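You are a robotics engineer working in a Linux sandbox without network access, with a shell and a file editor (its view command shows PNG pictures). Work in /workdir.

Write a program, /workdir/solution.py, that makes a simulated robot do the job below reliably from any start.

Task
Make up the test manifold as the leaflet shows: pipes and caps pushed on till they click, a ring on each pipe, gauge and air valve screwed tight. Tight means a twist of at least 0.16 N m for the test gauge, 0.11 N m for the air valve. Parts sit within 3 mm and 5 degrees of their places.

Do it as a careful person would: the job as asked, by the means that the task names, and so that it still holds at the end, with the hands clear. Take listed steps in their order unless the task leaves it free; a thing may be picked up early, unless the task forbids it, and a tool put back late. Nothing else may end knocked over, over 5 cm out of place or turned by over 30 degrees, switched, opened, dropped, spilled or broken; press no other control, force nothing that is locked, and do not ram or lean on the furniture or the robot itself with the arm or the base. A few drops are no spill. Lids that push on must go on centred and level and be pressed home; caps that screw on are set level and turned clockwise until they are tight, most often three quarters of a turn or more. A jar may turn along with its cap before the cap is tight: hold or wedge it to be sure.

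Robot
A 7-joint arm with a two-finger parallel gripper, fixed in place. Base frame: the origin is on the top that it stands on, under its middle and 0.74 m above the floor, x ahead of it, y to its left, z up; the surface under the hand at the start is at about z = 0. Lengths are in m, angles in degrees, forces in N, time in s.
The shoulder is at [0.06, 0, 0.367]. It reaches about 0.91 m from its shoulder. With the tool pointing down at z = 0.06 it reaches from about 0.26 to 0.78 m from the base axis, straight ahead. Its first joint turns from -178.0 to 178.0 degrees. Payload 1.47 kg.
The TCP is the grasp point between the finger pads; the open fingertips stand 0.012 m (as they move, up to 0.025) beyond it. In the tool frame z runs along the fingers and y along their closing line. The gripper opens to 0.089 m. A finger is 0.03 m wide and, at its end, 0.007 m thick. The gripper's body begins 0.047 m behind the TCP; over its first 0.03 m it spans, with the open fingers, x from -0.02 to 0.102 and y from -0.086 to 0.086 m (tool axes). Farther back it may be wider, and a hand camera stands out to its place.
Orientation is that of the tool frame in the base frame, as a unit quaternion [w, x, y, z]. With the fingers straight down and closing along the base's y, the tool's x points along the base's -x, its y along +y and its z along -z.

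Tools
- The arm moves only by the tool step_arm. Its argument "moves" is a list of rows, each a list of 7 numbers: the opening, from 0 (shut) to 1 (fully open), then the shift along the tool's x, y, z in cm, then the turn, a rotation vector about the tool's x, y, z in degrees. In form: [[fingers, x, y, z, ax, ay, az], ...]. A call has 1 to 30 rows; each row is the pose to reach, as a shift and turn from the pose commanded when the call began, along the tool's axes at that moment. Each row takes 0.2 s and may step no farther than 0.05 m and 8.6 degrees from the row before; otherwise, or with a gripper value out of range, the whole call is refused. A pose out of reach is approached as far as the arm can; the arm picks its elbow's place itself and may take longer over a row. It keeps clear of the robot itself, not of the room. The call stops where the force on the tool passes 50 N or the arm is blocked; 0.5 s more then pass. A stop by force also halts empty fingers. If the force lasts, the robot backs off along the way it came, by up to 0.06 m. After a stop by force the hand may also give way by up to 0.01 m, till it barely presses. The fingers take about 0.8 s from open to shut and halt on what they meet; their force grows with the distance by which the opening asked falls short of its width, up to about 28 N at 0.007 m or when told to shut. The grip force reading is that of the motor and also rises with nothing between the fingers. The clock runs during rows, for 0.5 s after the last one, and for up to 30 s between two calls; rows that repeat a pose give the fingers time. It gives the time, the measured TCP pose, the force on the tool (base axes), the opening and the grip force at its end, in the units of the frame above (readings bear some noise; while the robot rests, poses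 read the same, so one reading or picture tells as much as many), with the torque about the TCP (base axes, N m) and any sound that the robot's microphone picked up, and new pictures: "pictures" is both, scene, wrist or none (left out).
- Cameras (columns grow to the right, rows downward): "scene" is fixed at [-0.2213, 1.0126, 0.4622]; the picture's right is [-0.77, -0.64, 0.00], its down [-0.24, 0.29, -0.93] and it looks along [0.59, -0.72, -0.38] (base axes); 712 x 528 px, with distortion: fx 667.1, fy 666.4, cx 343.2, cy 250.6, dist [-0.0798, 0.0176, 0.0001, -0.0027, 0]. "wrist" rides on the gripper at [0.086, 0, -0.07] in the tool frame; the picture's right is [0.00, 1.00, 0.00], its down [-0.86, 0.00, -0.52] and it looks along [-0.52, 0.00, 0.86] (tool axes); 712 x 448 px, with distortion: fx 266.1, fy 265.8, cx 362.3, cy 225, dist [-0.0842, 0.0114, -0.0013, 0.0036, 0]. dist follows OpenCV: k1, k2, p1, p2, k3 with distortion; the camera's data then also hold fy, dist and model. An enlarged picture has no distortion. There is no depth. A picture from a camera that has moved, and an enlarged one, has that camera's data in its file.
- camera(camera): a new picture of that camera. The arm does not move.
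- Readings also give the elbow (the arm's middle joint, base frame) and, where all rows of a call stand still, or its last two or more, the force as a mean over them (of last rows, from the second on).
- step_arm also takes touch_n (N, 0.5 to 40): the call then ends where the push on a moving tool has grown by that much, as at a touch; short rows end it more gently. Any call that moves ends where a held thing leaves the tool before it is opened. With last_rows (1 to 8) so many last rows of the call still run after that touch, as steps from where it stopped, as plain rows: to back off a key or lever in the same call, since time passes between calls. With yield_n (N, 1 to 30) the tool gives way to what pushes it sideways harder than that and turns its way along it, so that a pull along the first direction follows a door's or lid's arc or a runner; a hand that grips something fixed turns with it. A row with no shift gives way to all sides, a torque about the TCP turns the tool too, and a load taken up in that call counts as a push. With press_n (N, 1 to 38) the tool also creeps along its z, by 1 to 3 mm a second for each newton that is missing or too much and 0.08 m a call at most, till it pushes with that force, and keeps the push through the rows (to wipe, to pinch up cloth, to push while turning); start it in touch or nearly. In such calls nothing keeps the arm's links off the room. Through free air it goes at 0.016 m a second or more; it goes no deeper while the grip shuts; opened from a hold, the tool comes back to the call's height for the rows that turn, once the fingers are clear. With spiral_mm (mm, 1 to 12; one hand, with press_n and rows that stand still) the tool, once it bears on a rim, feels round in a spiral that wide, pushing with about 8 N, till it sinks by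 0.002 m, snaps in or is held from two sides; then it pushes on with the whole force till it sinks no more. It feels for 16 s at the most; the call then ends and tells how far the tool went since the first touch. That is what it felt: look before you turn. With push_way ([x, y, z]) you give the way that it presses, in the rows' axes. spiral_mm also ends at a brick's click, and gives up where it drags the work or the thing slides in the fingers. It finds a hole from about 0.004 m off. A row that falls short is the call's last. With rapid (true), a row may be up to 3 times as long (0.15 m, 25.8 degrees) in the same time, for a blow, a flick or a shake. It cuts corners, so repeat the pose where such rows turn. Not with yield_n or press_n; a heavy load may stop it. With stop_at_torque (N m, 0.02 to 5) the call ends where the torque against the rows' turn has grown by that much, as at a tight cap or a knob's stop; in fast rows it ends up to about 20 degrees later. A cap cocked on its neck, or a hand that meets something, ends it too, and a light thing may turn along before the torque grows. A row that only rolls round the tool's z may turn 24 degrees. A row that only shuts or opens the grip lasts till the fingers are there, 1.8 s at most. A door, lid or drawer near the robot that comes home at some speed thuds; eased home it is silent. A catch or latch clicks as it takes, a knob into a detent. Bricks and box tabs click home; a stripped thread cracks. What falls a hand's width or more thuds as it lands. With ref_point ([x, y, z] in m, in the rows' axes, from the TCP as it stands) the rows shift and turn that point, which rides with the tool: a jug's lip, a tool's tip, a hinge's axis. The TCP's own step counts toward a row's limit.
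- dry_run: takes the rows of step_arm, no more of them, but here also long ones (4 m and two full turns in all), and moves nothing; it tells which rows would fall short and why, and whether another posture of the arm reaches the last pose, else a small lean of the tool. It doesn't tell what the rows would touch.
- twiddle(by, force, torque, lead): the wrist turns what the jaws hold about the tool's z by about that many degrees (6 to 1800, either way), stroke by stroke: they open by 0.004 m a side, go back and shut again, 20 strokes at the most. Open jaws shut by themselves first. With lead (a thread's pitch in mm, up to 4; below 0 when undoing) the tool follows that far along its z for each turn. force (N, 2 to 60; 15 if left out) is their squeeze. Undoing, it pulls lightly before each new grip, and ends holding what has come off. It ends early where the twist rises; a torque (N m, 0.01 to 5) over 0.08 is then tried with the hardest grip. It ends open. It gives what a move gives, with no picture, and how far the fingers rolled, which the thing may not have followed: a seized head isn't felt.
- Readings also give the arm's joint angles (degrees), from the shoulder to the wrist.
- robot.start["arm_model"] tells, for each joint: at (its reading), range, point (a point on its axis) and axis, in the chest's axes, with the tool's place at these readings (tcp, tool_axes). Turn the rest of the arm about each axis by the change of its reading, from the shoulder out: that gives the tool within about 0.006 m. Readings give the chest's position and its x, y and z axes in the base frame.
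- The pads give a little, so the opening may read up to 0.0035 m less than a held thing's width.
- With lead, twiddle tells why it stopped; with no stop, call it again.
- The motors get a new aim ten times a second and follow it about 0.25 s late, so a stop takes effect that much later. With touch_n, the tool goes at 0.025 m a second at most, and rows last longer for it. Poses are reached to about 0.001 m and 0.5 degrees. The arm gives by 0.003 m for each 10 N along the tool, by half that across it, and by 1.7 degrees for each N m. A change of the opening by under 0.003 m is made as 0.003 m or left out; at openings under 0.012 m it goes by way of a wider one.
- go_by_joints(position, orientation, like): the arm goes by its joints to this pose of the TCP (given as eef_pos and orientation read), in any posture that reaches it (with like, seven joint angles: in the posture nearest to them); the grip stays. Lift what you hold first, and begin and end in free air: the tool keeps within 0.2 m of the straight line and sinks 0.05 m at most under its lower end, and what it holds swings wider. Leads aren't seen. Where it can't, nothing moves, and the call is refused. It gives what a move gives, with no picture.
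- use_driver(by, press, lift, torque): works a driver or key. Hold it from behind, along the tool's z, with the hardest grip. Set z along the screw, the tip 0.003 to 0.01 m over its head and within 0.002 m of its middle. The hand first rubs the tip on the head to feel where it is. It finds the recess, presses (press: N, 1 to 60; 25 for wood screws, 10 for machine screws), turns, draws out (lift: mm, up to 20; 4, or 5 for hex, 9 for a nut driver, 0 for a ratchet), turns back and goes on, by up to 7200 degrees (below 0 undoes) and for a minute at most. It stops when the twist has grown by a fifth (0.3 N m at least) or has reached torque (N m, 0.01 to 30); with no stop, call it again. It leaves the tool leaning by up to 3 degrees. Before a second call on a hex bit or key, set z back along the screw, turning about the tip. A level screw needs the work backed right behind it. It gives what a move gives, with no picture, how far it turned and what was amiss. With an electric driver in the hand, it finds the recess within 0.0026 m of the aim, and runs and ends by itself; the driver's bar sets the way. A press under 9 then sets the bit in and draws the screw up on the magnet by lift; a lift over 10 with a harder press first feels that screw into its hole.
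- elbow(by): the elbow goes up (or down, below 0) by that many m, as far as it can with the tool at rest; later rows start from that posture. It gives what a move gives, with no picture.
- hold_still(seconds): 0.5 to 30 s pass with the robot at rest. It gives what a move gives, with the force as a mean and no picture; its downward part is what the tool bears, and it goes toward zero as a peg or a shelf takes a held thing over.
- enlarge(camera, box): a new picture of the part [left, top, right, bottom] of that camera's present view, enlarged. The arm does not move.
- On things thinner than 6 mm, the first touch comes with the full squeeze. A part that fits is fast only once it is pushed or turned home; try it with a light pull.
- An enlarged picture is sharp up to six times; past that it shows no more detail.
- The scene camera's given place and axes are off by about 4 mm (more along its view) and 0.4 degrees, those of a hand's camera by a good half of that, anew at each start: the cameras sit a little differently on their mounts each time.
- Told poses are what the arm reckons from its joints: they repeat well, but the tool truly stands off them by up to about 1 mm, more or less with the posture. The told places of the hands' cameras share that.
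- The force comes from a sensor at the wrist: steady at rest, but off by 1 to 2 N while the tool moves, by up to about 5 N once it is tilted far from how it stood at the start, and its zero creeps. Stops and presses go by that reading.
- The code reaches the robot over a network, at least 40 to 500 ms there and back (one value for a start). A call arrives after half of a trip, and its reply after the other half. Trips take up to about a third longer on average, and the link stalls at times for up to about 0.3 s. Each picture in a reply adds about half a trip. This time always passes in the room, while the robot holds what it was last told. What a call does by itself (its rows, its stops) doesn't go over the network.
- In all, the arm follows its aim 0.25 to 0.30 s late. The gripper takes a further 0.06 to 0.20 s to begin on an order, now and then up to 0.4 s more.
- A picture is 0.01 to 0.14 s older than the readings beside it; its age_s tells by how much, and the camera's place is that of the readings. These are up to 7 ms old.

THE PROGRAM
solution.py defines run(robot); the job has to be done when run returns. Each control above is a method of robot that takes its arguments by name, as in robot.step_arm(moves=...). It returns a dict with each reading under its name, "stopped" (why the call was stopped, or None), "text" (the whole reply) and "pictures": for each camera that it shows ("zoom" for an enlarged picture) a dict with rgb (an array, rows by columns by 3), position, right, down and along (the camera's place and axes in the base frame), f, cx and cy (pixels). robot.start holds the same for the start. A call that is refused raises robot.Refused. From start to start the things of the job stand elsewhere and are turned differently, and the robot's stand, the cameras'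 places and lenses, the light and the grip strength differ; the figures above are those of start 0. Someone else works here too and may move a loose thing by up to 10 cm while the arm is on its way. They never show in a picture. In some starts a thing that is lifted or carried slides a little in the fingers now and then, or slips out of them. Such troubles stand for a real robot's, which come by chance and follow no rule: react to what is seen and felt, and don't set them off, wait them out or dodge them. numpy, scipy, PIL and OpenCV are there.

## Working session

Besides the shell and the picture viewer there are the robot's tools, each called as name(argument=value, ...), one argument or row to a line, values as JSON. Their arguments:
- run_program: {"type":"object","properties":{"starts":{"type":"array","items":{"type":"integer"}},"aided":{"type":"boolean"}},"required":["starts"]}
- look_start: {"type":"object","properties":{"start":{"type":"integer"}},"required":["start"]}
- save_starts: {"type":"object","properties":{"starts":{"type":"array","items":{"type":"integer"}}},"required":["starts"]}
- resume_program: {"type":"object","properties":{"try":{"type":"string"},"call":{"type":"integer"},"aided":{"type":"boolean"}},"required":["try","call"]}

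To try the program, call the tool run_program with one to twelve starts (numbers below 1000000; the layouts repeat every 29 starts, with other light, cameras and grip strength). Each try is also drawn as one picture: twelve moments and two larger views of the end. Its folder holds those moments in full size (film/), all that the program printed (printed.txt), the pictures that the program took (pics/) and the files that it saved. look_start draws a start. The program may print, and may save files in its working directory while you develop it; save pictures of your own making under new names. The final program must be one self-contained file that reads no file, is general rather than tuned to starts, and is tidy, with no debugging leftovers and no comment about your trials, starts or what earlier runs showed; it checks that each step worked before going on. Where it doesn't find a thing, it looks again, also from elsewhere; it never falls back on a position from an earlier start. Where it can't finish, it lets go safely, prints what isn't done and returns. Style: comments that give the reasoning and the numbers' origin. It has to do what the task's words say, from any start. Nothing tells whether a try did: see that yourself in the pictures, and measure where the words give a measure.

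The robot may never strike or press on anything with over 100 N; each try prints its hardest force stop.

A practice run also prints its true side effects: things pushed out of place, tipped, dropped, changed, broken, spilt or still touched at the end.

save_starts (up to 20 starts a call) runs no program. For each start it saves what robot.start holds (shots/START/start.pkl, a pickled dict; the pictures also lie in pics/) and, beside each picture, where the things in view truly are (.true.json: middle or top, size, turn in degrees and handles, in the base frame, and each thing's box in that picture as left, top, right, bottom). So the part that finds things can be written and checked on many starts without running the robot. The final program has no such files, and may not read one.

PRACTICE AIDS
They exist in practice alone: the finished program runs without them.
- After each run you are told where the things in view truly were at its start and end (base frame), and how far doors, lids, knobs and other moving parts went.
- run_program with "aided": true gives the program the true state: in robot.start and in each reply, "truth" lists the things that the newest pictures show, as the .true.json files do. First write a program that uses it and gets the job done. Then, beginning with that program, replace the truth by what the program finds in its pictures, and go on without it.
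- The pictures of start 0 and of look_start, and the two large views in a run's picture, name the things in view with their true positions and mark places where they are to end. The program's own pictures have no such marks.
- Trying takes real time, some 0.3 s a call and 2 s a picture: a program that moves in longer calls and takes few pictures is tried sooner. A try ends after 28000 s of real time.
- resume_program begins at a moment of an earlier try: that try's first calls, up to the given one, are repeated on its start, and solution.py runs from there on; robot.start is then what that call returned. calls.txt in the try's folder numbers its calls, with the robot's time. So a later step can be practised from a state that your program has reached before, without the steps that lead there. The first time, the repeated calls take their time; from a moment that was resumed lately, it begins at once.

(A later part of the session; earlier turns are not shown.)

```bash
cd /workdir && cat src/55_fit.py src/60_bench.py src/70_plan.py
```

```text
# ---------------------------------------------------------------- fitting shapes to pictures

def play(turns, shifts):
    """How far a pose may be off: degrees about, and mm along, three axes."""
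    return np.r_[np.radians(np.broadcast_to(turns, 3)), np.broadcast_to(shifts, 3) * MM] + 1e-6


AT_REST = play((0, 0, 20), (10, 10, 0))
FREE = play(20, 10)


def nearest_edges(picture, pose, sketch, reach):
    """Looks across each sketched edge for a real one, within about `reach`. Gives the
    directions looked in, the offsets found (px), their contrasts and the reach in px."""
    points = apply(pose, sketch.edges)
    pixels = picture.project(points)
    across = unit(picture.project(apply(pose, sketch.edges + MM * sketch.ways)) - pixels)[:, ::-1] * (1, -1)
    width = np.maximum(1.5, reach * picture.f / np.linalg.norm(points - picture.pose[:3, 3], axis=1))
    ticks = np.linspace(-2.5, 2.5, 16)
    profiles = sample(picture.tones, pixels[:, None] + (width[:, None] * ticks)[..., None] * across[:, None])
    ticks = (ticks[1:] + ticks[:-1]) / 2
    power = (np.diff(profiles, axis=1) ** 2).sum(2)
    # Shading and grain run through the whole profile; an edge stands out from them.
    power = np.maximum(power - np.percentile(power, 30, axis=1)[:, None], 1e-9) * np.exp(-ticks ** 2 / 2)
    return across, width * (power @ ticks) / power.sum(1), np.sqrt(power.sum(1)), width


def refine(thing, pictures, solids, freedom=AT_REST, reach=2 * MM, axes=np.eye(3), calibrate=False):
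    """Moves a thing till its edges lie on those in the pictures, by least squares with a
    shrinking reach. `freedom` counts along `axes`. May correct the camera's mount too."""
    shape, pose = thing
    eye = pictures[0].eye
    # The mount is off by some 0.25 degrees and 2.5 mm (data sheet).
    stiffness = np.r_[freedom, play(0.25, 2.5) if calibrate else play(0, 0)] ** -2.0
    gone = np.zeros(12)
    if calibrate:
        gone[6:] = np.r_[Rotation.from_matrix(eye.error[:3, :3]).as_rotvec(), eye.error[:3, 3]]
    for index, part in enumerate(np.geomspace(1, 0.15 * MM / reach, 15)):
        if index % 5 == 0:
            sketches = [picture.sketch(Thing(shape, pose), solids) for picture in pictures]
        frame = pose_of(axes, apply(pose, shape.middle))
        normal, pull = np.diag(stiffness), -stiffness * gone
        for picture, sketch in zip(pictures, sketches):
            if len(sketch.edges) < 5:
                continue
            across, offsets, contrast, width = nearest_edges(picture, pose, sketch, reach * part)
            seen = apply(inverse(picture.pose) @ pose, sketch.edges)
            slope = picture.f / seen[:, 2:] * np.c_[across, -(across * seen[:, :2]).sum(1) / seen[:, 2]]
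            own_slope = slope @ picture.pose[:3, :3].T @ axes
            rates = np.c_[np.cross(apply(inverse(frame) @ pose, sketch.edges), own_slope), own_slope,
                          -np.cross(seen, slope), -slope]
            # Neighbouring samples err alike, so each counts as unsure by the whole reach.
            weights = ramp(contrast, 0.02, 0.15) / (width ** 2 + 2 * offsets ** 2)
            normal += rates.T @ (rates * weights[:, None])
            pull += rates.T @ (offsets * weights)
        step = np.linalg.solve(normal, pull)
        gone += step
        pose = frame @ motion(step[:6]) @ inverse(frame) @ pose
        if calibrate:
            eye.error = motion(gone[6:])
    return Thing(shape, pose)


def colour_match(thing, pictures, solids, shifts=np.zeros((1, 3))):
    """For each shift of a thing, how far it has its colours while its plain faces and its
    surroundings lack them (1 at best). Small pieces count for more than their share."""
    shape, pose = thing
    total, shown, weight = np.zeros(len(shifts)), 0, 1e-9

    def fit(picture, points, colours):
        if not len(points):
            return 0
        some = slice(None, None, len(points) // 100 + 1)
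        return picture.colour_at(apply(pose, points[some]) + shifts[:, None],
                                 np.broadcast_to(colours, len(points))[some]).mean(1)

    for picture in pictures:
        sketch = picture.sketch(thing, solids)
        counts = np.bincount(sketch.colours, minlength=PLAIN + 1)
        weights = np.sqrt(counts)
        for colour in np.flatnonzero(counts[:PLAIN]):
            total += weights[colour] * fit(picture, sketch.spots[sketch.colours == colour], colour)
        total -= weights[:PLAIN].sum() * (fit(picture, sketch.beside, sketch.not_colours) + counts[PLAIN]
                                          / max(counts.sum(), 1)
                                          * fit(picture, sketch.spots[sketch.colours == PLAIN], shape.colour))
        shown, weight = shown + counts.sum(), weight + weights[:PLAIN].sum()
    # A free view shows a twelfth of the spots at the least; less than that proves little.
    return total / weight * min(1, 12 * shown / len(shape.spots))


def outline_match(thing, pictures, solids):
    """The share of a thing's outline that lies on edges in the pictures."""
    hits = []
    for picture in pictures:
        sketch = picture.sketch(thing, solids)
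        if sketch.outline.any():
            _, offsets, contrast, width = nearest_edges(picture, thing.pose, sketch, 0.7 * MM)
            hits += list((ramp(contrast, 0.03, 0.12) * ramp(np.abs(offsets) / width, 1.2, 0.6))[sketch.outline])
    return sum(hits) / max(len(hits), 15)


def grade(thing, pictures, solids):
    """How well the pictures bear a thing out, from 0 to 1: it takes both colour and outline."""
    return max(colour_match(thing, pictures, solids)[0], 0) * outline_match(thing, pictures, solids)


def search(things, pictures, solids, shifts):
    """The best match among these things at all these shifts, and its score."""
    scores = np.array([colour_match(thing, pictures, solids, shifts) for thing in things])
    which, where = np.unravel_index(scores.argmax(), scores.shape)
    return moved(things[which], shift(shifts[where])), scores.max()


def moved(thing, by):
    return Thing(thing.shape, by @ thing.pose)


def spun(thing, angles, axis=Z):
    return [moved(thing, turn(axis, angle, centre_of(thing))) for angle in angles]


def flat_shifts(span, count):
    ticks = np.linspace(-span, span, count)
    return grid(ticks, ticks, [0])


def settle(thing, pictures, solids):
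    """From a rough pose of a resting thing to an exact one."""
    step = thing.shape.spacing
    upright_and_round = not thing.shape.fold and abs(thing.pose[2, 2]) > 0.99
    things = spun(thing, [0] if upright_and_round else range(-9, 10, 3))
    return refine(search(things, pictures, solids, flat_shifts(3 * step, 13))[0], pictures, solids, reach=step)


def guesses(shape, picture, pixel, solids):
    """For each way that a shape may rest, its best pose at a patch of its colour."""
    for tilt, level in shape.rests:
        pose = turn(X, tilt)
        thing = Thing(shape, shift((level * MM - apply(pose, shape.corners)[:, 2].min()) * Z) @ pose)
        heart = apply(thing.pose, shape.spots[shape.spot_labels[:, 1] == shape.colour].mean(0))
        thing = moved(thing, shift(-heart))
        place = shift(picture.on_level(pixel[None], heart[2])[0])
        headings = range(0, 360 if tilt % 180 else max(shape.fold, 1), 15)
        thing, score = search([moved(thing, place @ turn(Z, angle)) for angle in headings], [picture],
                              solids, flat_shifts(0.55 * shape.radius, 21 if shape.radius > 0.07 else 11))
        if score > 0.3:
            yield thing


def block_guesses(picture, pixel, pixels):
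    """The gauge block is of the bench's wood, so it is told by two holes 80 mm apart."""
    hole = picture.on_level(pixel[None], PLANK * MM)[0] * (1, 1, 0)
    for other in picture.on_level(pixels, PLANK * MM) * (1, 1, 0):
        if abs(flat_distance(hole, other) - 80 * MM) < 6 * MM:
            thing = Thing(GAUGE_BLOCK, shift((hole + other) / 2) @ turn(Z, heading(other - hole)))
            if colour_match(thing, [picture], [])[0] > 0.4:
                yield thing


def views_of(thing, pictures, solids):
    """The pictures that show a third of a thing, provided that one shows most of it."""
    spots = apply(thing.pose, thing.shape.spots[:60])
    shares = [picture.shows(spots, solids).mean() for picture in pictures]
    return [picture for picture, share in zip(pictures, shares) if share > 0.33 and max(shares) > 0.66]


# ---------------------------------------------------------------- what is where

KIT = {GAUGE: 1, VALVE: 1, RED_PIPE: 2, BLUE_PIPE: 2, RING: 4, CAP: 4}
# Large things are found first, since they hide small ones and have pieces that look like them.
SMALL_THINGS = [[PIPE_SET], [GAUGE, TAPE, SPOOL, RED_PIPE, BLUE_PIPE], [CAP, VALVE], [RING]]
TIERS = [[MANIFOLD], [LEAFLET], *SMALL_THINGS, [GAUGE_BLOCK]]


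def believed(thing, mark):
    """Six tenths of both colour and outline will do; print covers half of the leaflet's white."""
    return bool(mark > (0.18 if thing.shape is LEAFLET else 0.36))


class Bench:
    """What is known of the things on the bench."""

    def __init__(self):
        self.loose = []         # things in the base frame, the manifold among them
        self.fitted = {}        # for each step, its part in the board's frame

    def all(self, *shapes):
        return [thing for thing in self.loose if thing.shape in shapes]

    @property
    def board(self):
        if not self.all(MANIFOLD):
            raise Setback("the manifold is not in sight")
        return self.all(MANIFOLD)[0].pose

    def things(self, but=None):
        fitted = [moved(part, board.pose) for board in self.all(MANIFOLD)
                  for step, part in self.fitted.items() if step is not but]
        return [thing for thing in self.loose if thing is not but] + fitted

    def solids(self, but=None):
        return STAND + solids_of(self.things(but))

    def replace(self, old, *new):
        self.loose = [thing for thing in self.loose if thing is not old] + list(new)

    def in_reach(self, point):
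        """The kit is laid out round the board; farther off come the floor and the next bench."""
        return all((np.abs(apply(inverse(board.pose), point)[:2]) < (0.6, 0.42)).all()
                   for board in self.all(MANIFOLD))

    def unexplained(self, shape, picture):
        """Patches of a shape's colour that belong to no known thing."""
        coloured = [solid for thing in self.things() for piece in thing.shape.pieces
                    if piece.colour != PLAIN for solid in placed(thing.pose, [piece.solid])]
        pixels = picture.patches(shape, STAND + coloured)
        return pixels[[self.in_reach(point) for point in picture.on_level(pixels, 0)]]

    def candidates(self, shape, pictures):
        """Things of this shape that would account for such patches, with their grades."""
        solids, found, sure = self.solids(), [], []
        for picture in pictures:
            pixels = self.unexplained(shape, picture)
            for pixel, below in zip(pixels, picture.on_level(pixels, 0)):
                if crossings(solids_of(sure), below[None], picture.pose[:3, 3], 2 * MM).any():
                    continue
                for thing in (block_guesses(picture, pixel, pixels) if shape is GAUGE_BLOCK
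                              else guesses(shape, picture, pixel, solids)):
                    views = views_of(thing, pictures, solids)
                    if views:
                        thing = settle(thing, views, solids)
                        found.append((grade(thing, views, solids), thing))
                sure = [thing for mark, thing in found if mark > 0.55]
                if sure and shape not in KIT:
                    return found
        return found

    def admit(self, candidates):
        """Takes in the believable candidates, the best first, where there is room for them."""
        for mark, thing in sorted(candidates, key=lambda pair: -pair[0]):
            overlap = distance_to(self.solids(), apply(thing.pose, thing.shape.spots[:200])) < -MM / 2
            twin = any(np.linalg.norm(centre_of(other) - centre_of(thing)) < 12 * MM
                       for other in self.all(thing.shape))
            if believed(thing, mark) and overlap.mean() < 0.1 and not twin and self.lacks(thing.shape):
                self.loose += ([Thing(pipe, thing.pose @ at(*place, PLANK)) for place, pipe in PEGS]
                               if thing.shape is PIPE_SET else [thing])

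    def lacks(self, shape):
        if shape is PIPE_SET:
            return not any(thing.shape in (RED_PIPE, BLUE_PIPE) for thing in self.things())
        return sum(thing.shape is shape for thing in self.things()) < KIT.get(shape, 1)

    def update(self, pictures, tiers=TIERS):
        """Corrects or forgets the things that the pictures should show, and adds missing ones."""
        for shapes in tiers:
            for thing in self.all(*shapes):
                solids = self.solids(thing)
                views = views_of(thing, pictures, solids)
                if views:
                    better = refine(thing, views, solids)
                    self.replace(thing, *[better] * believed(better, grade(better, views, solids)))
            self.admit([pair for shape in shapes if self.lacks(shape)
                        for pair in self.candidates(shape, pictures)])
        self.place_peg_block()

    def place_peg_block(self):
        """The peg block is of the bench's wood too; it lies under the pipes, which stand on
        the corners of a 50 x 60 mm rectangle."""
        feet = [pipe.pose[:3, 3] * (1, 1, 0) for pipe in self.all(RED_PIPE, BLUE_PIPE)]
        for a, b, c in itertools.permutations(feet, 3):
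            if np.allclose([flat_distance(*pair) / MM for pair in ((a, b), (b, c), (a, c))], (50, 60, 78), atol=4):
                self.loose = [thing for thing in self.loose if thing.shape is not PEG_BLOCK]
                self.loose.append(Thing(PEG_BLOCK, shift((a + c) / 2) @ turn(Z, heading(b - a))))


# ---------------------------------------------------------------- choosing grips

# One step of the leaflet. Heights are those of the part's foot in mm: where it meets its
# counterpart, where the fingers leave it, and where it ends.
Step = namedtuple("Step", "shape place mouth release home")

# A thread catches 8 mm inside its port. The pipe keeps the hand from taking a ring lower than 102.
STEPS = ([Step(GAUGE, GAUGE_PORT, PORT_TOP, 62, 58), Step(VALVE, VALVE_PORT, PORT_TOP, 62, 58)]
         + [Step(RED_PIPE if colour == RED else BLUE_PIPE, place, BARB_TOP, SHOULDER, SHOULDER)
            for place, colour in BARBS]
         + [Step(RING, place, SHOULDER + 85, 102, SHOULDER) for place, _ in BARBS]
         + [Step(CAP, place, SHOULDER + 85, 145, 145) for place, _ in BARBS])

# The gauge is tight 7 degrees short of three whole turns, and its dial is to face the front.
GAUGE_START = -7
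AWKWARD = 5.5             # a plan's cost; turning a lying valve upright takes 4 at the best
STAND_OFF = 25 * MM       # the gap at which a held part and its place are measured

# In the part's frame: the closing line, the width (mm), and points for the pads to cover.
# A hold that is not firm serves only to move the part to free bench.
Hold = namedtuple("Hold", "across width zone firm", defaults=[True])
# The tool's pose in the part's frame, and the part's width between the pads.
Grip = namedtuple("Grip", "tool width firm", defaults=[True])
# A tool pose at which a part is taken or left, and the straight way up from there.
Reach = namedtuple("Reach", "cost tool grip way", defaults=[Z])


def stretch(a, b):
    return np.linspace(a, b, 7) * MM


def round_holds(width, low, high):
    return [Hold(bearing(angle), width, stretch(low * Z, high * Z)) for angle in range(0, 180, 15)]


HOLDS = {
    GAUGE: [Hold(Y, 24, apply(at(z=56, axis=Y), circle(10 * MM, 0, 8)))]
    + [Hold(turn(Y, angle)[:3, 0], 52, stretch((0, -10, 52), (0, 10, 52))) for angle in range(-45, 46, 15)],
    VALVE: [Hold(bearing(angle), 18 if angle % 60 else 20.7, stretch(14 * Z, 25 * Z)) for angle in range(0, 180, 30)]
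    + [Hold(turn(bearing(angle + 90), askew)[:3, :3] @ bearing(angle), 23, stretch(14 * Z, 25 * Z), False)
       for angle in (0, 60, 120) for askew in (-20, 20)]
    + [Hold(Z, 49, circle(3 * MM, 24.5 * MM, 8), False)],
    RED_PIPE: round_holds(16, 55, 83), BLUE_PIPE: round_holds(16, 55, 83),
    RING: round_holds(20.4, 0, 8.4), CAP: round_holds(24.5, 8, 23)}


def opening_for(width):
    """6 mm a side is three times what the hand may be off."""
    return width + 12 * MM


def grips(thing):
    """The ways to take a thing, with their costs. Each covers as much of a hold as it can
    with the tips 2 mm above what the thing rests on, and leaves a thread bare."""
    shape, pose = thing
    floor = apply(pose, shape.corners)[:, 2].min() + 2 * MM
    offsets = grid(range(-14, 15), [0], range(0, 25)) * MM
    thread = circle(5 * MM, 11 * MM, 8)
    for hold, side, pitch in itertools.product(HOLDS[shape], (1, -1), range(-60, 61, 15)):
        across, width = pose[:3, :3] @ hold.across * side, hold.width * MM
        if abs(across[2]) > 0.55:
            continue
        axes = axes_from(across, across * across[2] - Z) @ turn(Y, pitch)[:3, :3]
        tips = apply(pose, hold.zone.mean(0)) + offsets @ axes.T

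        def depth(points):
            x, _, z = np.moveaxis((apply(pose, points) - tips[:, None]) @ axes, 2, 0)
            return np.minimum(PAD_HALF_WIDTH - np.abs(x), -z)

        cover = ramp(depth(hold.zone), 0, 5 * MM).mean(1) - 2 * np.linalg.norm(offsets, axis=1)
        cover[tips[:, 2] - np.abs(axes[2, :2]) @ (PAD_HALF_WIDTH, opening_for(width) / 2 + 7 * MM) < floor] = 0
        usual = np.argmax(cover * (shape not in (GAUGE, VALVE) or depth(thread).max(1) <= 0))
        # In a tight spot the pads may cover the thread, or hold with one of their edges.
        for best in {usual} | {np.argmax(cover * band) for band in (1, offsets[:, 0] > 9 * MM, offsets[:, 0] < -9 * MM)}:
            tool = inverse(pose) @ pose_of(axes, tips[best] - axes[:, 2] * fingertip(width))
            if cover[best] > 0.25:
                cost = 2 * (1 - cover[best]) + (pitch / 55) ** 2 + 3 * abs(across[2])
                yield cost + 2 * (best != usual or not hold.firm), Grip(tool, width, hold.firm)


def lifted(pose, height, way=Z):
    return shift(height * way) @ pose


def rise_of(shape):
    """A lift that takes a part, or the fingertips, well over a neighbour of its kind."""
    return 0.11 if shape in (RED_PIPE, BLUE_PIPE) else 0.07


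class Planner:
    """Finds poses that the hand can come down on in a straight line."""

    def __init__(self, arm, bench):
        self.arm, self.bench = arm, bench

    def workable(self, reaches, solids, rise):
        """The reaches with room for the hand and a posture for the arm, the cheapest first.
        Each test adds to the cost, and is made only when a reach's turn has come."""

        def room(reach):
            way_down = np.array([lifted(reach.tool, rise * part, reach.way) for part in (0, 0.25, 0.5, 1)])
            gap, height = np.min([np.min(hand_clearance(solids, poses, opening), axis=1) for poses, opening in (
                (way_down, opening_for(reach.grip.width)), (way_down[:1], reach.grip.width))], axis=0)
            return 2 * ramp(gap, 12 * MM, MM) ** 2 if min(gap, height) > MM else np.inf

        def ease(reach):
            found = self.arm.posture_for([lifted(reach.tool, height, reach.way) for height in (rise, -5 * MM)])
            return max(0, found[1] - 1) if found else np.inf        # an easy posture costs under 1

        queue = sorted((reach.cost, index, (room, ease)) for index, reach in enumerate(reaches))
        while queue and queue[0][0] < np.inf:
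            cost, index, tests = heapq.heappop(queue)
            if tests:
                heapq.heappush(queue, (cost + tests[0](reaches[index]), index, tests[1:]))
            else:
                yield reaches[index]._replace(cost=cost)

    def pickups(self, part):
        things = [part]
        if part.shape in (RED_PIPE, BLUE_PIPE, RING):       # alike at both ends
            things += spun(part, [180], part.pose[:3, 1])
            things = [thing for thing in things if thing.pose[2, 2] > -0.5]
        reaches = [Reach(cost, thing.pose @ grip.tool, grip) for thing in things for cost, grip in grips(thing)]
        if part.shape not in (RED_PIPE, BLUE_PIPE):
            # Along leaning fingers, a part comes out from under the edge of the robot's stand.
            reaches += [Reach(cost + 1, tool, grip, -tool[:3, 2]) for cost, tool, grip, _ in reaches if tool[2, 2] > -0.9]
        return self.workable(reaches, self.bench.solids(part), rise_of(part.shape))

    def fitting(self, step, grip, any_way=False):
        """The best reach at which to fit a part so held; None if there is none."""
        lean = angle_between(grip.tool[:3, 2], -Z)
        if lean > 77 or not grip.firm:
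            return None
        seat = self.bench.board @ at(*step.place, step.release)
        yaws = [GAUGE_START] if step.shape is GAUGE and not any_way else range(0, 360, 15)
        # The fingers close round a ring's or cap's own pipe, so that one is no obstacle.
        solids = [solid for solid in self.bench.solids()
                  if flat_distance(solid.pose[:3, 3], seat[:3, 3]) > 5 * MM or solid.pose[2, 3] < BARB_TOP * MM]
        reaches = [Reach((lean / 55) ** 2 + 3 * abs(grip.tool[2, 1]), seat @ turn(Z, yaw) @ grip.tool, grip)
                   for yaw in yaws]
        return next(self.workable(reaches, solids, (step.mouth - step.release) * MM + STAND_OFF), None)

    def direct(self, part, step, any_way=False):
        """The best pickup that also lets the part be fitted, with the cost of both; or None."""
        best, first = None, np.inf
        for pickup in self.pickups(part):
            if best and pickup.cost > min(best.cost - 0.2, first + 1):
                break
            fitting = self.fitting(step, pickup.grip, any_way)
            if fitting and not (best and best.cost < pickup.cost + fitting.cost):
                best, first = pickup._replace(cost=pickup.cost + fitting.cost), min(first, pickup.cost)
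        return best

    def lay_downs(self, shape, grip, but=None):
        """The reaches at which to lay a part so held on free bench."""
        solids = self.bench.solids(but)
        spots = apply(self.bench.board, grid(np.arange(-0.4, 0.41, 0.02), np.arange(-0.22, 0.15, 0.02), [0]))
        room = distance_to(solids, spots + np.array([[10], [70]])[..., None] * MM * Z, 0.09).min(0)
        # The hand can lean every way at about 0.45 m from the arm's column.
        costs = 20 * (0.09 - room) + 4 * np.abs(np.linalg.norm((spots - self.arm.kin.shoulder)[:, :2], axis=1) - 0.45)
        reaches = []
        for _ in range(3):
            best = costs.argmin()
            for (tilt, _), roll, yaw in itertools.product(shape.rests, range(0, 360, shape.fold or 15), range(0, 360, 30)):
                pose = turn(Z, yaw) @ turn(X, tilt) @ turn(Z, roll) @ shift(-shape.middle)
                height = -apply(pose, shape.corners)[:, 2].min()
                tool = shift(spots[best] + height * Z) @ pose @ grip.tool
                if height < 15 * MM and abs(tool[2, 1]) < 0.13 and tool[2, 2] < -0.45 and room[best] > shape.radius:
                    reaches.append(Reach(costs[best], tool, grip))
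            costs[np.linalg.norm(spots - spots[best], axis=1) < 0.12] = np.inf
        return self.workable(reaches, solids, rise_of(shape))

    def plan(self, part, step):
        """A pickup and, where no grip serves well for the fitting too, a way to lay the part
        down so that one does. A gauge that faces another way is the last resort."""
        direct = self.direct(part, step)
        if direct and direct.cost < AWKWARD:
            return direct, None
        for pickup in itertools.islice(self.pickups(part), 20):
            for lay_down in itertools.islice(self.lay_downs(part.shape, pickup.grip, part), 24):
                self.bench.replace(part, laid := Thing(part.shape, lay_down.tool @ inverse(pickup.grip.tool)))
                serves = self.direct(laid, step)
                self.bench.replace(laid, part)
                if serves and serves.cost < AWKWARD - 1:
                    return pickup, lay_down
        return direct or self.direct(part, step, any_way=True), None
```

```bash
cd /workdir && cat src/80_scout.py src/90_job.py
```

```text
# ---------------------------------------------------------------- looking round

class Scout:
    """Takes the hand camera to places, and keeps what is known of the bench up to date."""

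    def __init__(self, robot):
        self.bench = Bench()
        self.arm = Arm(robot, self.obstacles)
        self.eye = Eye(robot, self.arm)
        self.explored = False

    def obstacles(self):
        """What has not been looked at counts as taken: the bench up to the leaflet's
        height, and the room beyond its ends, where other work stands, up to 0.4 m."""
        solids = self.bench.solids()
        if not self.explored:
            solids.append(block((-1500, 1500), (-1500, 1500), (0, 275)))
        for board in self.bench.all(MANIFOLD):
            solids += placed(board.pose, [block(xs, (-1500, 1500), (0, 400)) for xs in ((-1500, -700), (700, 1500))])
        return solids

    def look(self, point, radius, distance, slant=10, azimuth=None, unhidden=False):
        """A picture of the surroundings of a point, from as near to the given direction as
        the arm can get. With `unhidden`, nothing but what stands at the point may be in the way."""
        inward = heading(self.arm.kin.shoulder - point)      # the wrist is at ease facing the column
        wanted = leaning(inward if azimuth is None else azimuth, slant)[:, 2]
        others = [solid for solid in self.bench.solids() if flat_distance(solid.pose[:3, 3], point) > 0.03]
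        ways = itertools.product(inward + np.arange(-180, 180, 30), (-35, -20, -5, 10, 25, 35, 45, 55))
        for way in sorted(ways, key=lambda w: angle_between(wanted, leaning(*w)[:, 2]) + abs(w[0] - inward) / 12):
            pose = self.eye.stance(point, *way, distance)
            if unhidden and crossings(others, point + circle(12 * MM, 0, 8), (pose @ self.eye.mount)[:3, 3]).any():
                continue
            found = self.arm.posture_for([pose])
            if found and self.arm.clearance(found[0][None])[0] > 0.025:
                self.arm.travel(pose, found[0])
                return self.eye.shoot(point + circle(radius, 0, 12))
        if unhidden:
            return self.look(point, radius, distance, slant, azimuth)
        raise Setback("a place cannot be looked at")

    def find_board(self):
        """Wide looks from high up, first where the arm is, then farther round."""
        foot = self.arm.kin.shoulder * (1, 1, 0)
        here = heading(self.arm.pose[:3, 3] - foot)
        for azimuth in here + np.array([0, 45, -45, 90, -90, 135, -135]):
            with contextlib.suppress(Setback):
                self.bench.update([self.look(foot + 0.5 * bearing(azimuth), 0.5, 0.56)], [[MANIFOLD]])
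            if self.bench.all(MANIFOLD):
                return
        raise Setback("the manifold is not in sight")

    def survey(self, sweep):
        """Pictures of all the bench within reach. Later sweeps are closer and from other sides."""
        xs, ys, radius = (((-0.33, 0, 0.33), (-0.16, 0.16), 0.24) if not sweep else
                          (np.linspace(-0.44, 0.44, 5), (-0.24, 0, 0.24), 0.18))
        points = np.vstack([grid(xs[::(-1) ** row], [y], [0]) for row, y in enumerate(ys)])
        pictures = []
        for point in apply(self.bench.board, points):
            azimuth = heading(self.arm.kin.shoulder - point) + 120 * sweep
            with contextlib.suppress(Setback):
                pictures.append(self.look(point, radius, 2 * radius, 25 if sweep else 5, azimuth))
        return pictures

    def explore(self):
        """Finds everything, and calibrates the camera's mount on the manifold seen from all sides."""
        self.arm.nudge(max(0, 0.36 - self.arm.pose[2, 3]) * Z)
        self.find_board()
        pictures = self.survey(0)
        bare = apply(self.bench.board, grid(np.linspace(-0.4, 0.4, 21), np.linspace(-0.2, 0.16, 10), [MM]))
        self.eye.wood = np.median(np.vstack([
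            sample(picture.tones, picture.project(bare)[None])[0][picture.shows(bare, self.bench.solids())]
            for picture in pictures]), axis=0)
        self.calibrate(pictures)
        self.bench.update(pictures, TIERS[1:3])
        self.explored = True
        sides, board = [], self.bench.board
        for side in range(0, 360, 90):
            with contextlib.suppress(Setback):
                sides.append(self.look(apply(board, 0.08 * Z), 0.12, 0.27, 35, heading(board[:3, 0]) + side))
        self.calibrate(pictures + sides)
        self.bench.loose = self.bench.all(MANIFOLD)
        self.bench.update(pictures, TIERS[1:])

    def calibrate(self, pictures):
        board, = self.bench.all(MANIFOLD)
        better = settle(board, pictures, STAND)
        self.bench.replace(board, refine(better, pictures, STAND, reach=4 * MM, calibrate=True))

    def look_round(self, point):
        """Brings a place up to date, as far round it as someone may have moved a thing."""
        self.bench.update([self.look(point * (1, 1, 0), 0.15, 0.32)], SMALL_THINGS)

    def locate(self, shape):
        """Loose parts of this shape, one after the other, each freshly measured."""
        for sweep in range(2):
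            tried = []
            while fresh := [part for part in self.bench.all(shape)
                            if all(flat_distance(centre_of(part), place) > 10 * MM for place in tried)]:
                place = centre_of(fresh[0])
                tried.append(place)
                try:
                    picture = self.look(place, 0.08, 0.25, 20, unhidden=True)
                except Setback:
                    continue
                self.bench.update([picture], SMALL_THINGS)
                there = [part for part in self.bench.all(shape) if flat_distance(centre_of(part), place) <= 10 * MM]
                yield from there
                if not there:
                    self.look_round(place)
            if sweep < 1:
                self.bench.update(self.survey(sweep), TIERS[1:])

    def close_up(self, thing):
        """The sharpest picture of a thing from where the hand is."""
        margin = thing.shape.radius + 8 * MM
        return self.eye.shoot(centre_of(thing) + margin * np.vstack([np.eye(3), -np.eye(3)]))

    def confirm(self, thing, but):
        """A last look at a thing, from right above it, before the fingers go down."""
        pictures, solids = [self.close_up(thing)], self.bench.solids(but)
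        better = refine(thing, pictures, solids)
        if not believed(better, grade(better, pictures, solids)):
            raise Setback(f"the {thing.shape.name} is not where it was")
        return better

    def check_board(self, in_front=()):
        """The board lies loose, so it is measured again whenever the hand is over it."""
        board, = self.bench.all(MANIFOLD)
        pictures = [self.eye.shoot(apply(board.pose, MANIFOLD.spots[:100]))]
        solids = self.bench.solids(board) + solids_of(in_front)
        better = refine(board, pictures, solids, play((0, 0, 2), (5, 5, 0)), 3 * MM)
        if believed(better, grade(better, pictures, solids)):
            self.bench.replace(board, better)

    def sight_in(self, step, held):
        """Measures a held part and the mouth under it in one picture, so that the camera's
        errors cancel. Gives the part's pose and the mouth's middle."""
        part = Thing(step.shape, self.arm.pose @ held)
        seat = self.bench.board @ at(*step.place)
        host = (Thing(PORT, seat) if step.mouth == PORT_TOP else Thing(BARB, seat) if step.mouth == BARB_TOP
                else Thing(RED_PIPE, seat @ at(z=SHOULDER)))
        mouth, rim = apply(seat, step.mouth * MM * Z), circle(18 * MM, 0, 8)
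        pictures = [self.eye.shoot(np.vstack([mouth + rim - 20 * MM * Z, apply(part.pose, rim + 25 * MM * Z)]))]
        # A picture tells nothing along its view. Heights are twice as sure as places
        # (four times in variance), so a shift across the view is shared out like that.
        axes = axes_from(self.arm.pose[:3, 1], (mouth - pictures[0].pose[:3, 3]) * (1, 1, 4))
        kept = refine(part, pictures, [], play(0, (3, 3, 0)), axes=axes)
        # A part that has slid down between the pads looks as if it were off sideways,
        # but by more than a pickup errs.
        slid, _ = search([part], pictures, [], grid([0], [0], -np.arange(14)) * MM)
        slid = refine(slid, pictures, [], play(0, (0, 3, 5)), axes=axes_from(self.arm.pose[:3, 1], Z))
        has_slid = part.pose[2, 3] - slid.pose[2, 3] > 2 * MM and grade(slid, pictures, []) > grade(kept, pictures, [])
        part = slid if has_slid else kept
        seen = refine(host, pictures, solids_of([part]), play(0, (3, 3, 0)), axes=axes)
        return part.pose, apply(seen.pose @ inverse(host.pose), mouth)

    def inspect(self, step):
        """Looks at a step's place from the side. Gives the part that stands there, in the
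        board's frame, or None."""
        part = Thing(step.shape, self.bench.board @ at(*step.place, step.home))
        middle = apply(self.bench.board, np.array([*step.place, (step.home + step.mouth) / 2]) * MM)
        pictures = [self.look(middle + part.shape.middle, 0.07, 0.22, 45, unhidden=True)]
        self.bench.fitted.pop(step, None)
        self.check_board([part])
        part, solids = Thing(step.shape, self.bench.board @ at(*step.place, step.home)), self.bench.solids()
        found, _ = search(spun(part, range(0, max(part.shape.fold, 1), 6)), pictures, solids,
                          grid([0], [0], np.arange(step.mouth - step.home)) * MM)
        at_home = moved(found, shift(part.pose[:3, 3] - found.pose[:3, 3]))
        part = max((refine(thing, pictures, solids, play((0, 0, 10), (0.1, 0.1, 5))) for thing in (at_home, found)),
                   key=lambda thing: grade(thing, pictures, solids))
        if believed(part, grade(part, pictures, solids)):
            self.bench.fitted[step] = moved(part, inverse(self.bench.board))
        return self.bench.fitted.get(step)


# ---------------------------------------------------------------- the job

TIGHT = {GAUGE: 0.16, VALVE: 0.11}      # N m, from the task
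# For screwing, a part is taken from above: (closing line, width, height of the tips on the
# part, opening that lets the fingers go round it), in mm.
SCREW_HOLDS = {GAUGE: (Y, 24, 44, 75), VALVE: (Y, 18, 15, 32)}
PITCH = 1.41 * MM                       # 18 threads an inch
FIRMEST = 42                            # push fits take up to 35 N; the arm stops at 50


class Job:
    def __init__(self, robot):
        self.scout = Scout(robot)
        self.arm, self.bench = self.scout.arm, self.scout.bench
        self.planner = Planner(self.arm, self.bench)
        self.grip = None        # how the part in the fingers is held

    def come_over(self, reach, rise):
        """Goes to the top of a reach's way, in a posture that also gets to its bottom."""
        top, bottom = (lifted(reach.tool, height, reach.way) for height in (rise, -5 * MM))
        found = self.arm.posture_for([top, bottom])
        if not found:
            raise Setback("a pose is out of reach")
        self.arm.travel(top, found[0])

    def rise(self, height, way=Z):
        """Straight out, after which the arm is free and its reading is its aim."""
        self.arm.nudge(height * way, speed=0.06)
        self.arm.aim = self.arm.pose

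    def feel_down(self, tool):
        """Down to a pose unless something is in the way. A stop takes effect 0.25 s
        late, which at this speed adds 7 N."""
        return self.arm.line(tool, speed=0.008, touch_n=4)

    # -- taking and leaving parts

    def pick(self, part, reach):
        shape, grip, rise = part.shape, reach.grip, rise_of(part.shape)
        self.arm.jaws(opening_for(grip.width))
        self.come_over(reach, rise)
        tool = self.scout.confirm(part, part).pose @ inverse(part.pose) @ reach.tool
        self.arm.line(lifted(tool, rise, reach.way))
        try:
            if not self.arm.line(tool, touch_n=5):
                raise Setback(f"the hand met something on its way down to the {shape.name}")
            self.arm.jaws(0)
            if abs(self.arm.width - grip.width) > 4 * MM:       # the pads give by up to 3.5 mm
                self.arm.jaws(opening_for(grip.width))
                raise Setback(f"the fingers did not close on the {shape.name}")
            self.bench.replace(part)
            self.grip = grip._replace(tool=grip.tool @ inverse(tool) @ self.arm.pose)
            self.arm.load = np.c_[apply(inverse(grip.tool), shape.spots[:40]), np.full(40, 5 * MM)]
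        finally:
            self.rise(rise, reach.way)

    def put_down(self, shape, reach):
        self.come_over(reach, rise_of(shape))
        if self.arm.line(lifted(reach.tool, 15 * MM), touch_n=5):
            self.feel_down(lifted(reach.tool, -2 * MM))
        self.arm.jaws(opening_for(reach.grip.width))
        self.bench.loose.append(Thing(shape, reach.tool @ inverse(reach.grip.tool)))
        self.rise(rise_of(shape))

    def fetch(self, step):
        """Ends with the step's part in the fingers, held so that it can be fitted."""
        for _ in range(3):
            for part in self.scout.locate(step.shape):
                pickup, lay_down = self.planner.plan(part, step)
                if pickup:
                    break
            else:
                raise Setback(f"no {step.shape.name} is found that the hand can take")
            self.pick(part, pickup)
            if not lay_down:
                return
            self.put_down(step.shape, lay_down)
        raise Setback(f"the {step.shape.name} does not come to lie so that it can be fitted")

    # -- fitting

    def line_up(self, step):
        """Sets the held part upright over its place. Gives the tool pose at which they meet."""
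        for _ in range(4):
            part, mouth = self.scout.sight_in(step, inverse(self.grip.tool))
            self.grip = self.grip._replace(tool=inverse(part) @ self.arm.pose)
            foot, axis = part[:3, 3], part[:3, 2]
            meeting = shift(mouth - foot) @ swing(axis, Z, foot) @ self.arm.pose
            self.arm.line(lifted(meeting, STAND_OFF), speed=0.05)
            if flat_distance(mouth, foot) < 2.5 * MM and angle_between(axis, Z) < 2.5:
                return meeting
        raise Setback(f"the {step.shape.name} cannot be lined up")

    def insert(self, step):
        """Gets the held part's foot into, or over, its mouth. Gives the tool pose at which they met."""
        fitting = self.planner.fitting(step, self.grip) or self.planner.fitting(step, self.grip, any_way=True)
        if not fitting:
            raise Setback(f"there is no room to fit the {step.shape.name} as it is held")
        self.come_over(fitting, (step.mouth - step.release) * MM + STAND_OFF)
        for _ in range(3):
            meeting = self.line_up(step)
            if self.arm.line(lifted(meeting, 5 * MM), touch_n=4) and self.feel_down(lifted(meeting, -5 * MM)):
                return meeting
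            self.arm.follow([self.arm.aim] * 2, press_n=8, spiral_mm=4, push_way=(-self.arm.aim[2, :3]).tolist())
            depth = meeting[2, 3] - self.arm.pose[2, 3]
            # A part that has sunk farther out than the spiral goes has slid off the rim.
            if depth > 4 * MM and flat_distance(meeting[:3, 3], self.arm.pose[:3, 3]) < 5 * MM:
                return lifted(self.arm.pose, depth)
            self.rise(STAND_OFF + depth)
        raise Setback(f"the {step.shape.name} does not go on")

    def clicked(self):
        return any("snap" in sound or "click" in sound for sound in self.arm.sounds)

    def push(self, lowest, unloaded):
        """Bears down in steps of about 5 N, till a click, the firmest push, or the TCP is that
        low. Under load the arm also bends sideways; 0.15 mm a newton (data sheet) undoes that."""
        for _ in range(20):
            load = self.arm.force - unloaded
            if self.clicked() or load[2] > FIRMEST - 4 or self.arm.pose[2, 3] < lowest:
                return
            self.arm.nudge(np.r_[0.15 * load[:2], -2] * MM, speed=0.005, settle=2)

    def set_on(self, step):
        """Puts the held part on, as far as the fingers' friction can take it, and lets go."""
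        meeting = self.insert(step)
        end = lifted(meeting, (step.release - step.mouth) * MM)
        unloaded = self.arm.force
        if step.shape is RING:
            self.arm.line(end, touch_n=4)
        elif step.shape in TIGHT:
            self.feel_down(lifted(end, -4 * MM))
        else:
            self.feel_down(end)
            self.push(end[2, 3] - 3 * MM, unloaded)
        self.bench.fitted[step] = Thing(step.shape, inverse(self.bench.board) @ end @ inverse(self.grip.tool))
        self.arm.line(self.arm.pose, speed=0.02)        # takes the push off
        self.arm.jaws(opening_for(self.grip.width))
        self.rise((step.mouth - step.release) * MM + 0.04)

    def press_home(self, part):
        """Presses on a part's top with the shut fingers, which cannot slide as a grip does."""
        top = apply(self.bench.board @ part.pose, 2 * part.shape.middle)
        self.arm.jaws(0)
        reaches = [Reach(0, pose_of(leaning(azimuth, 0), top + fingertip(0) * Z), Grip(None, 0))
                   for azimuth in range(0, 360, 30)]
        reach = next(self.planner.workable(reaches, STAND + solids_of(self.bench.loose), 0.04), None)
        if not reach:
            raise Setback(f"the {part.shape.name} cannot be reached from above")
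        self.come_over(reach, 0.04)
        self.arm.line(lifted(reach.tool, 6 * MM), settle=3, touch_n=4)
        unloaded = self.arm.force
        self.feel_down(lifted(reach.tool, -3 * MM))
        self.push(reach.tool[2, 3] - 20 * MM, unloaded)
        self.rise(0.05)

    def roll(self, degrees, pitch=0.0, pace=8, **options):
        """Turns clockwise about the tool's z, by `pace` degrees a row, following a thread."""
        angles = np.linspace(0, degrees, int(abs(degrees) / pace) + 2)[1:]
        poses = [self.arm.aim @ turn(Z, angle) @ shift(pitch * angle / 360 * Z) for angle in angles]
        return self.arm.follow(poses + poses[-1:] * 3, **options)

    def screw(self, step):
        """Turns a part in, by half turns, and tightens it to half again the twist that is asked."""
        across, width, height, wide = SCREW_HOLDS[step.shape]
        part = moved(self.bench.fitted[step], self.bench.board)
        part = moved(part, swing(part.pose[:3, 2], Z, part.pose[:3, 3]))
        grip = Grip(pose_of(axes_from(across, -Z), (height * MM + fingertip(width * MM)) * Z), width * MM)
        self.arm.jaws(wide * MM)
        starts = []
        for angle in range(0, 360, min(step.shape.fold, 180)):
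            tool = part.pose @ turn(Z, angle) @ grip.tool
            found = self.arm.posture_for([lifted(tool, 0.06), tool], lambda q: 2 * np.abs(q[:, 6] + 1))
            if found:
                starts.append((found[1], angle, tool, found[0]))
        if not starts:
            raise Setback(f"the {step.shape.name} cannot be reached from above")
        _, _, tool, posture = min(starts)
        self.arm.travel(lifted(tool, 0.06), posture)
        tool = self.scout.confirm(part, step).pose @ inverse(part.pose) @ tool
        self.arm.line(lifted(tool, 0.06))
        if not self.arm.line(tool, touch_n=5):
            raise Setback(f"the hand met something on its way down to the {step.shape.name}")
        try:
            for _ in range(12):         # twice what the thread's three turns take
                self.arm.rest()
                unloaded = self.arm.torque[2]
                self.arm.jaws(0)
                if abs(self.arm.width - grip.width) > 4 * MM:
                    raise Setback(f"the fingers did not close on the {step.shape.name}")
                stroke = min(180, 110 - np.degrees(self.arm.posture[6]))
                if not self.roll(stroke, PITCH, 6, stop_at_torque=0.09) or self.arm.torque[2] - unloaded > 0.08:
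                    for _ in range(20):
                        self.roll(2, PITCH)
                        if self.arm.torque[2] - unloaded > 1.5 * TIGHT[step.shape]:
                            return
                self.arm.jaws(wide * MM)
                if self.arm.posture[6] > np.radians(20):
                    self.roll(-180, pace=18)
            raise Setback(f"the {step.shape.name} does not get tight")
        finally:
            self.arm.jaws(wide * MM)
            self.rise(0.07)

    def secure(self, step):
        """Makes a part that stands on its place fast. Tells whether it then sits as it should."""
        part = self.scout.inspect(step)
        if part and step.shape in TIGHT:
            self.screw(step)
            part = self.scout.inspect(step)
        elif part and step.shape is not RING and not self.clicked():
            self.press_home(part)
            part = self.clicked() and self.scout.inspect(step)
        return bool(part) and abs(part.pose[2, 3] - step.home * MM) < 3 * MM

    # -- the steps, and what is done when one fails

    def recover(self, shape):
        """Gets the hand up and empty."""
        self.rise(np.clip(0.22 - self.arm.pose[2, 3], 0.01, 0.1))
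        if self.arm.load is not None:
            lay_down = next(self.planner.lay_downs(shape, self.grip), None)
            if lay_down:
                self.put_down(shape, lay_down)

    def complete(self, step):
        self.arm.sounds.clear()
        for _ in range(4):
            try:
                if step not in self.bench.fitted:
                    if self.arm.load is None:
                        self.fetch(step)
                    self.set_on(step)
                if self.secure(step):
                    return
                raise Setback(f"the {step.shape.name} does not sit right")
            except Slipped as trouble:
                print(f"{step.shape.name}: {trouble}")
                below = self.arm.pose[:3, 3]
                with contextlib.suppress(Setback):
                    self.recover(step.shape)
                    self.scout.look_round(below)
            except Setback as trouble:
                print(f"{step.shape.name}: {trouble}")
                with contextlib.suppress(Setback):
                    self.recover(step.shape)
        raise Setback(f"the {step.shape.name} could not be fitted")


def run(robot):
    job, left = Job(robot), list(STEPS)
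    try:
        job.scout.explore()
        while left:
            job.complete(left[0])
            left.pop(0)
        print("The manifold is made up.")
    except Setback as trouble:
        print(f"Stopped: {trouble}. Not done: {', '.join(step.shape.name for step in left)}.")
```

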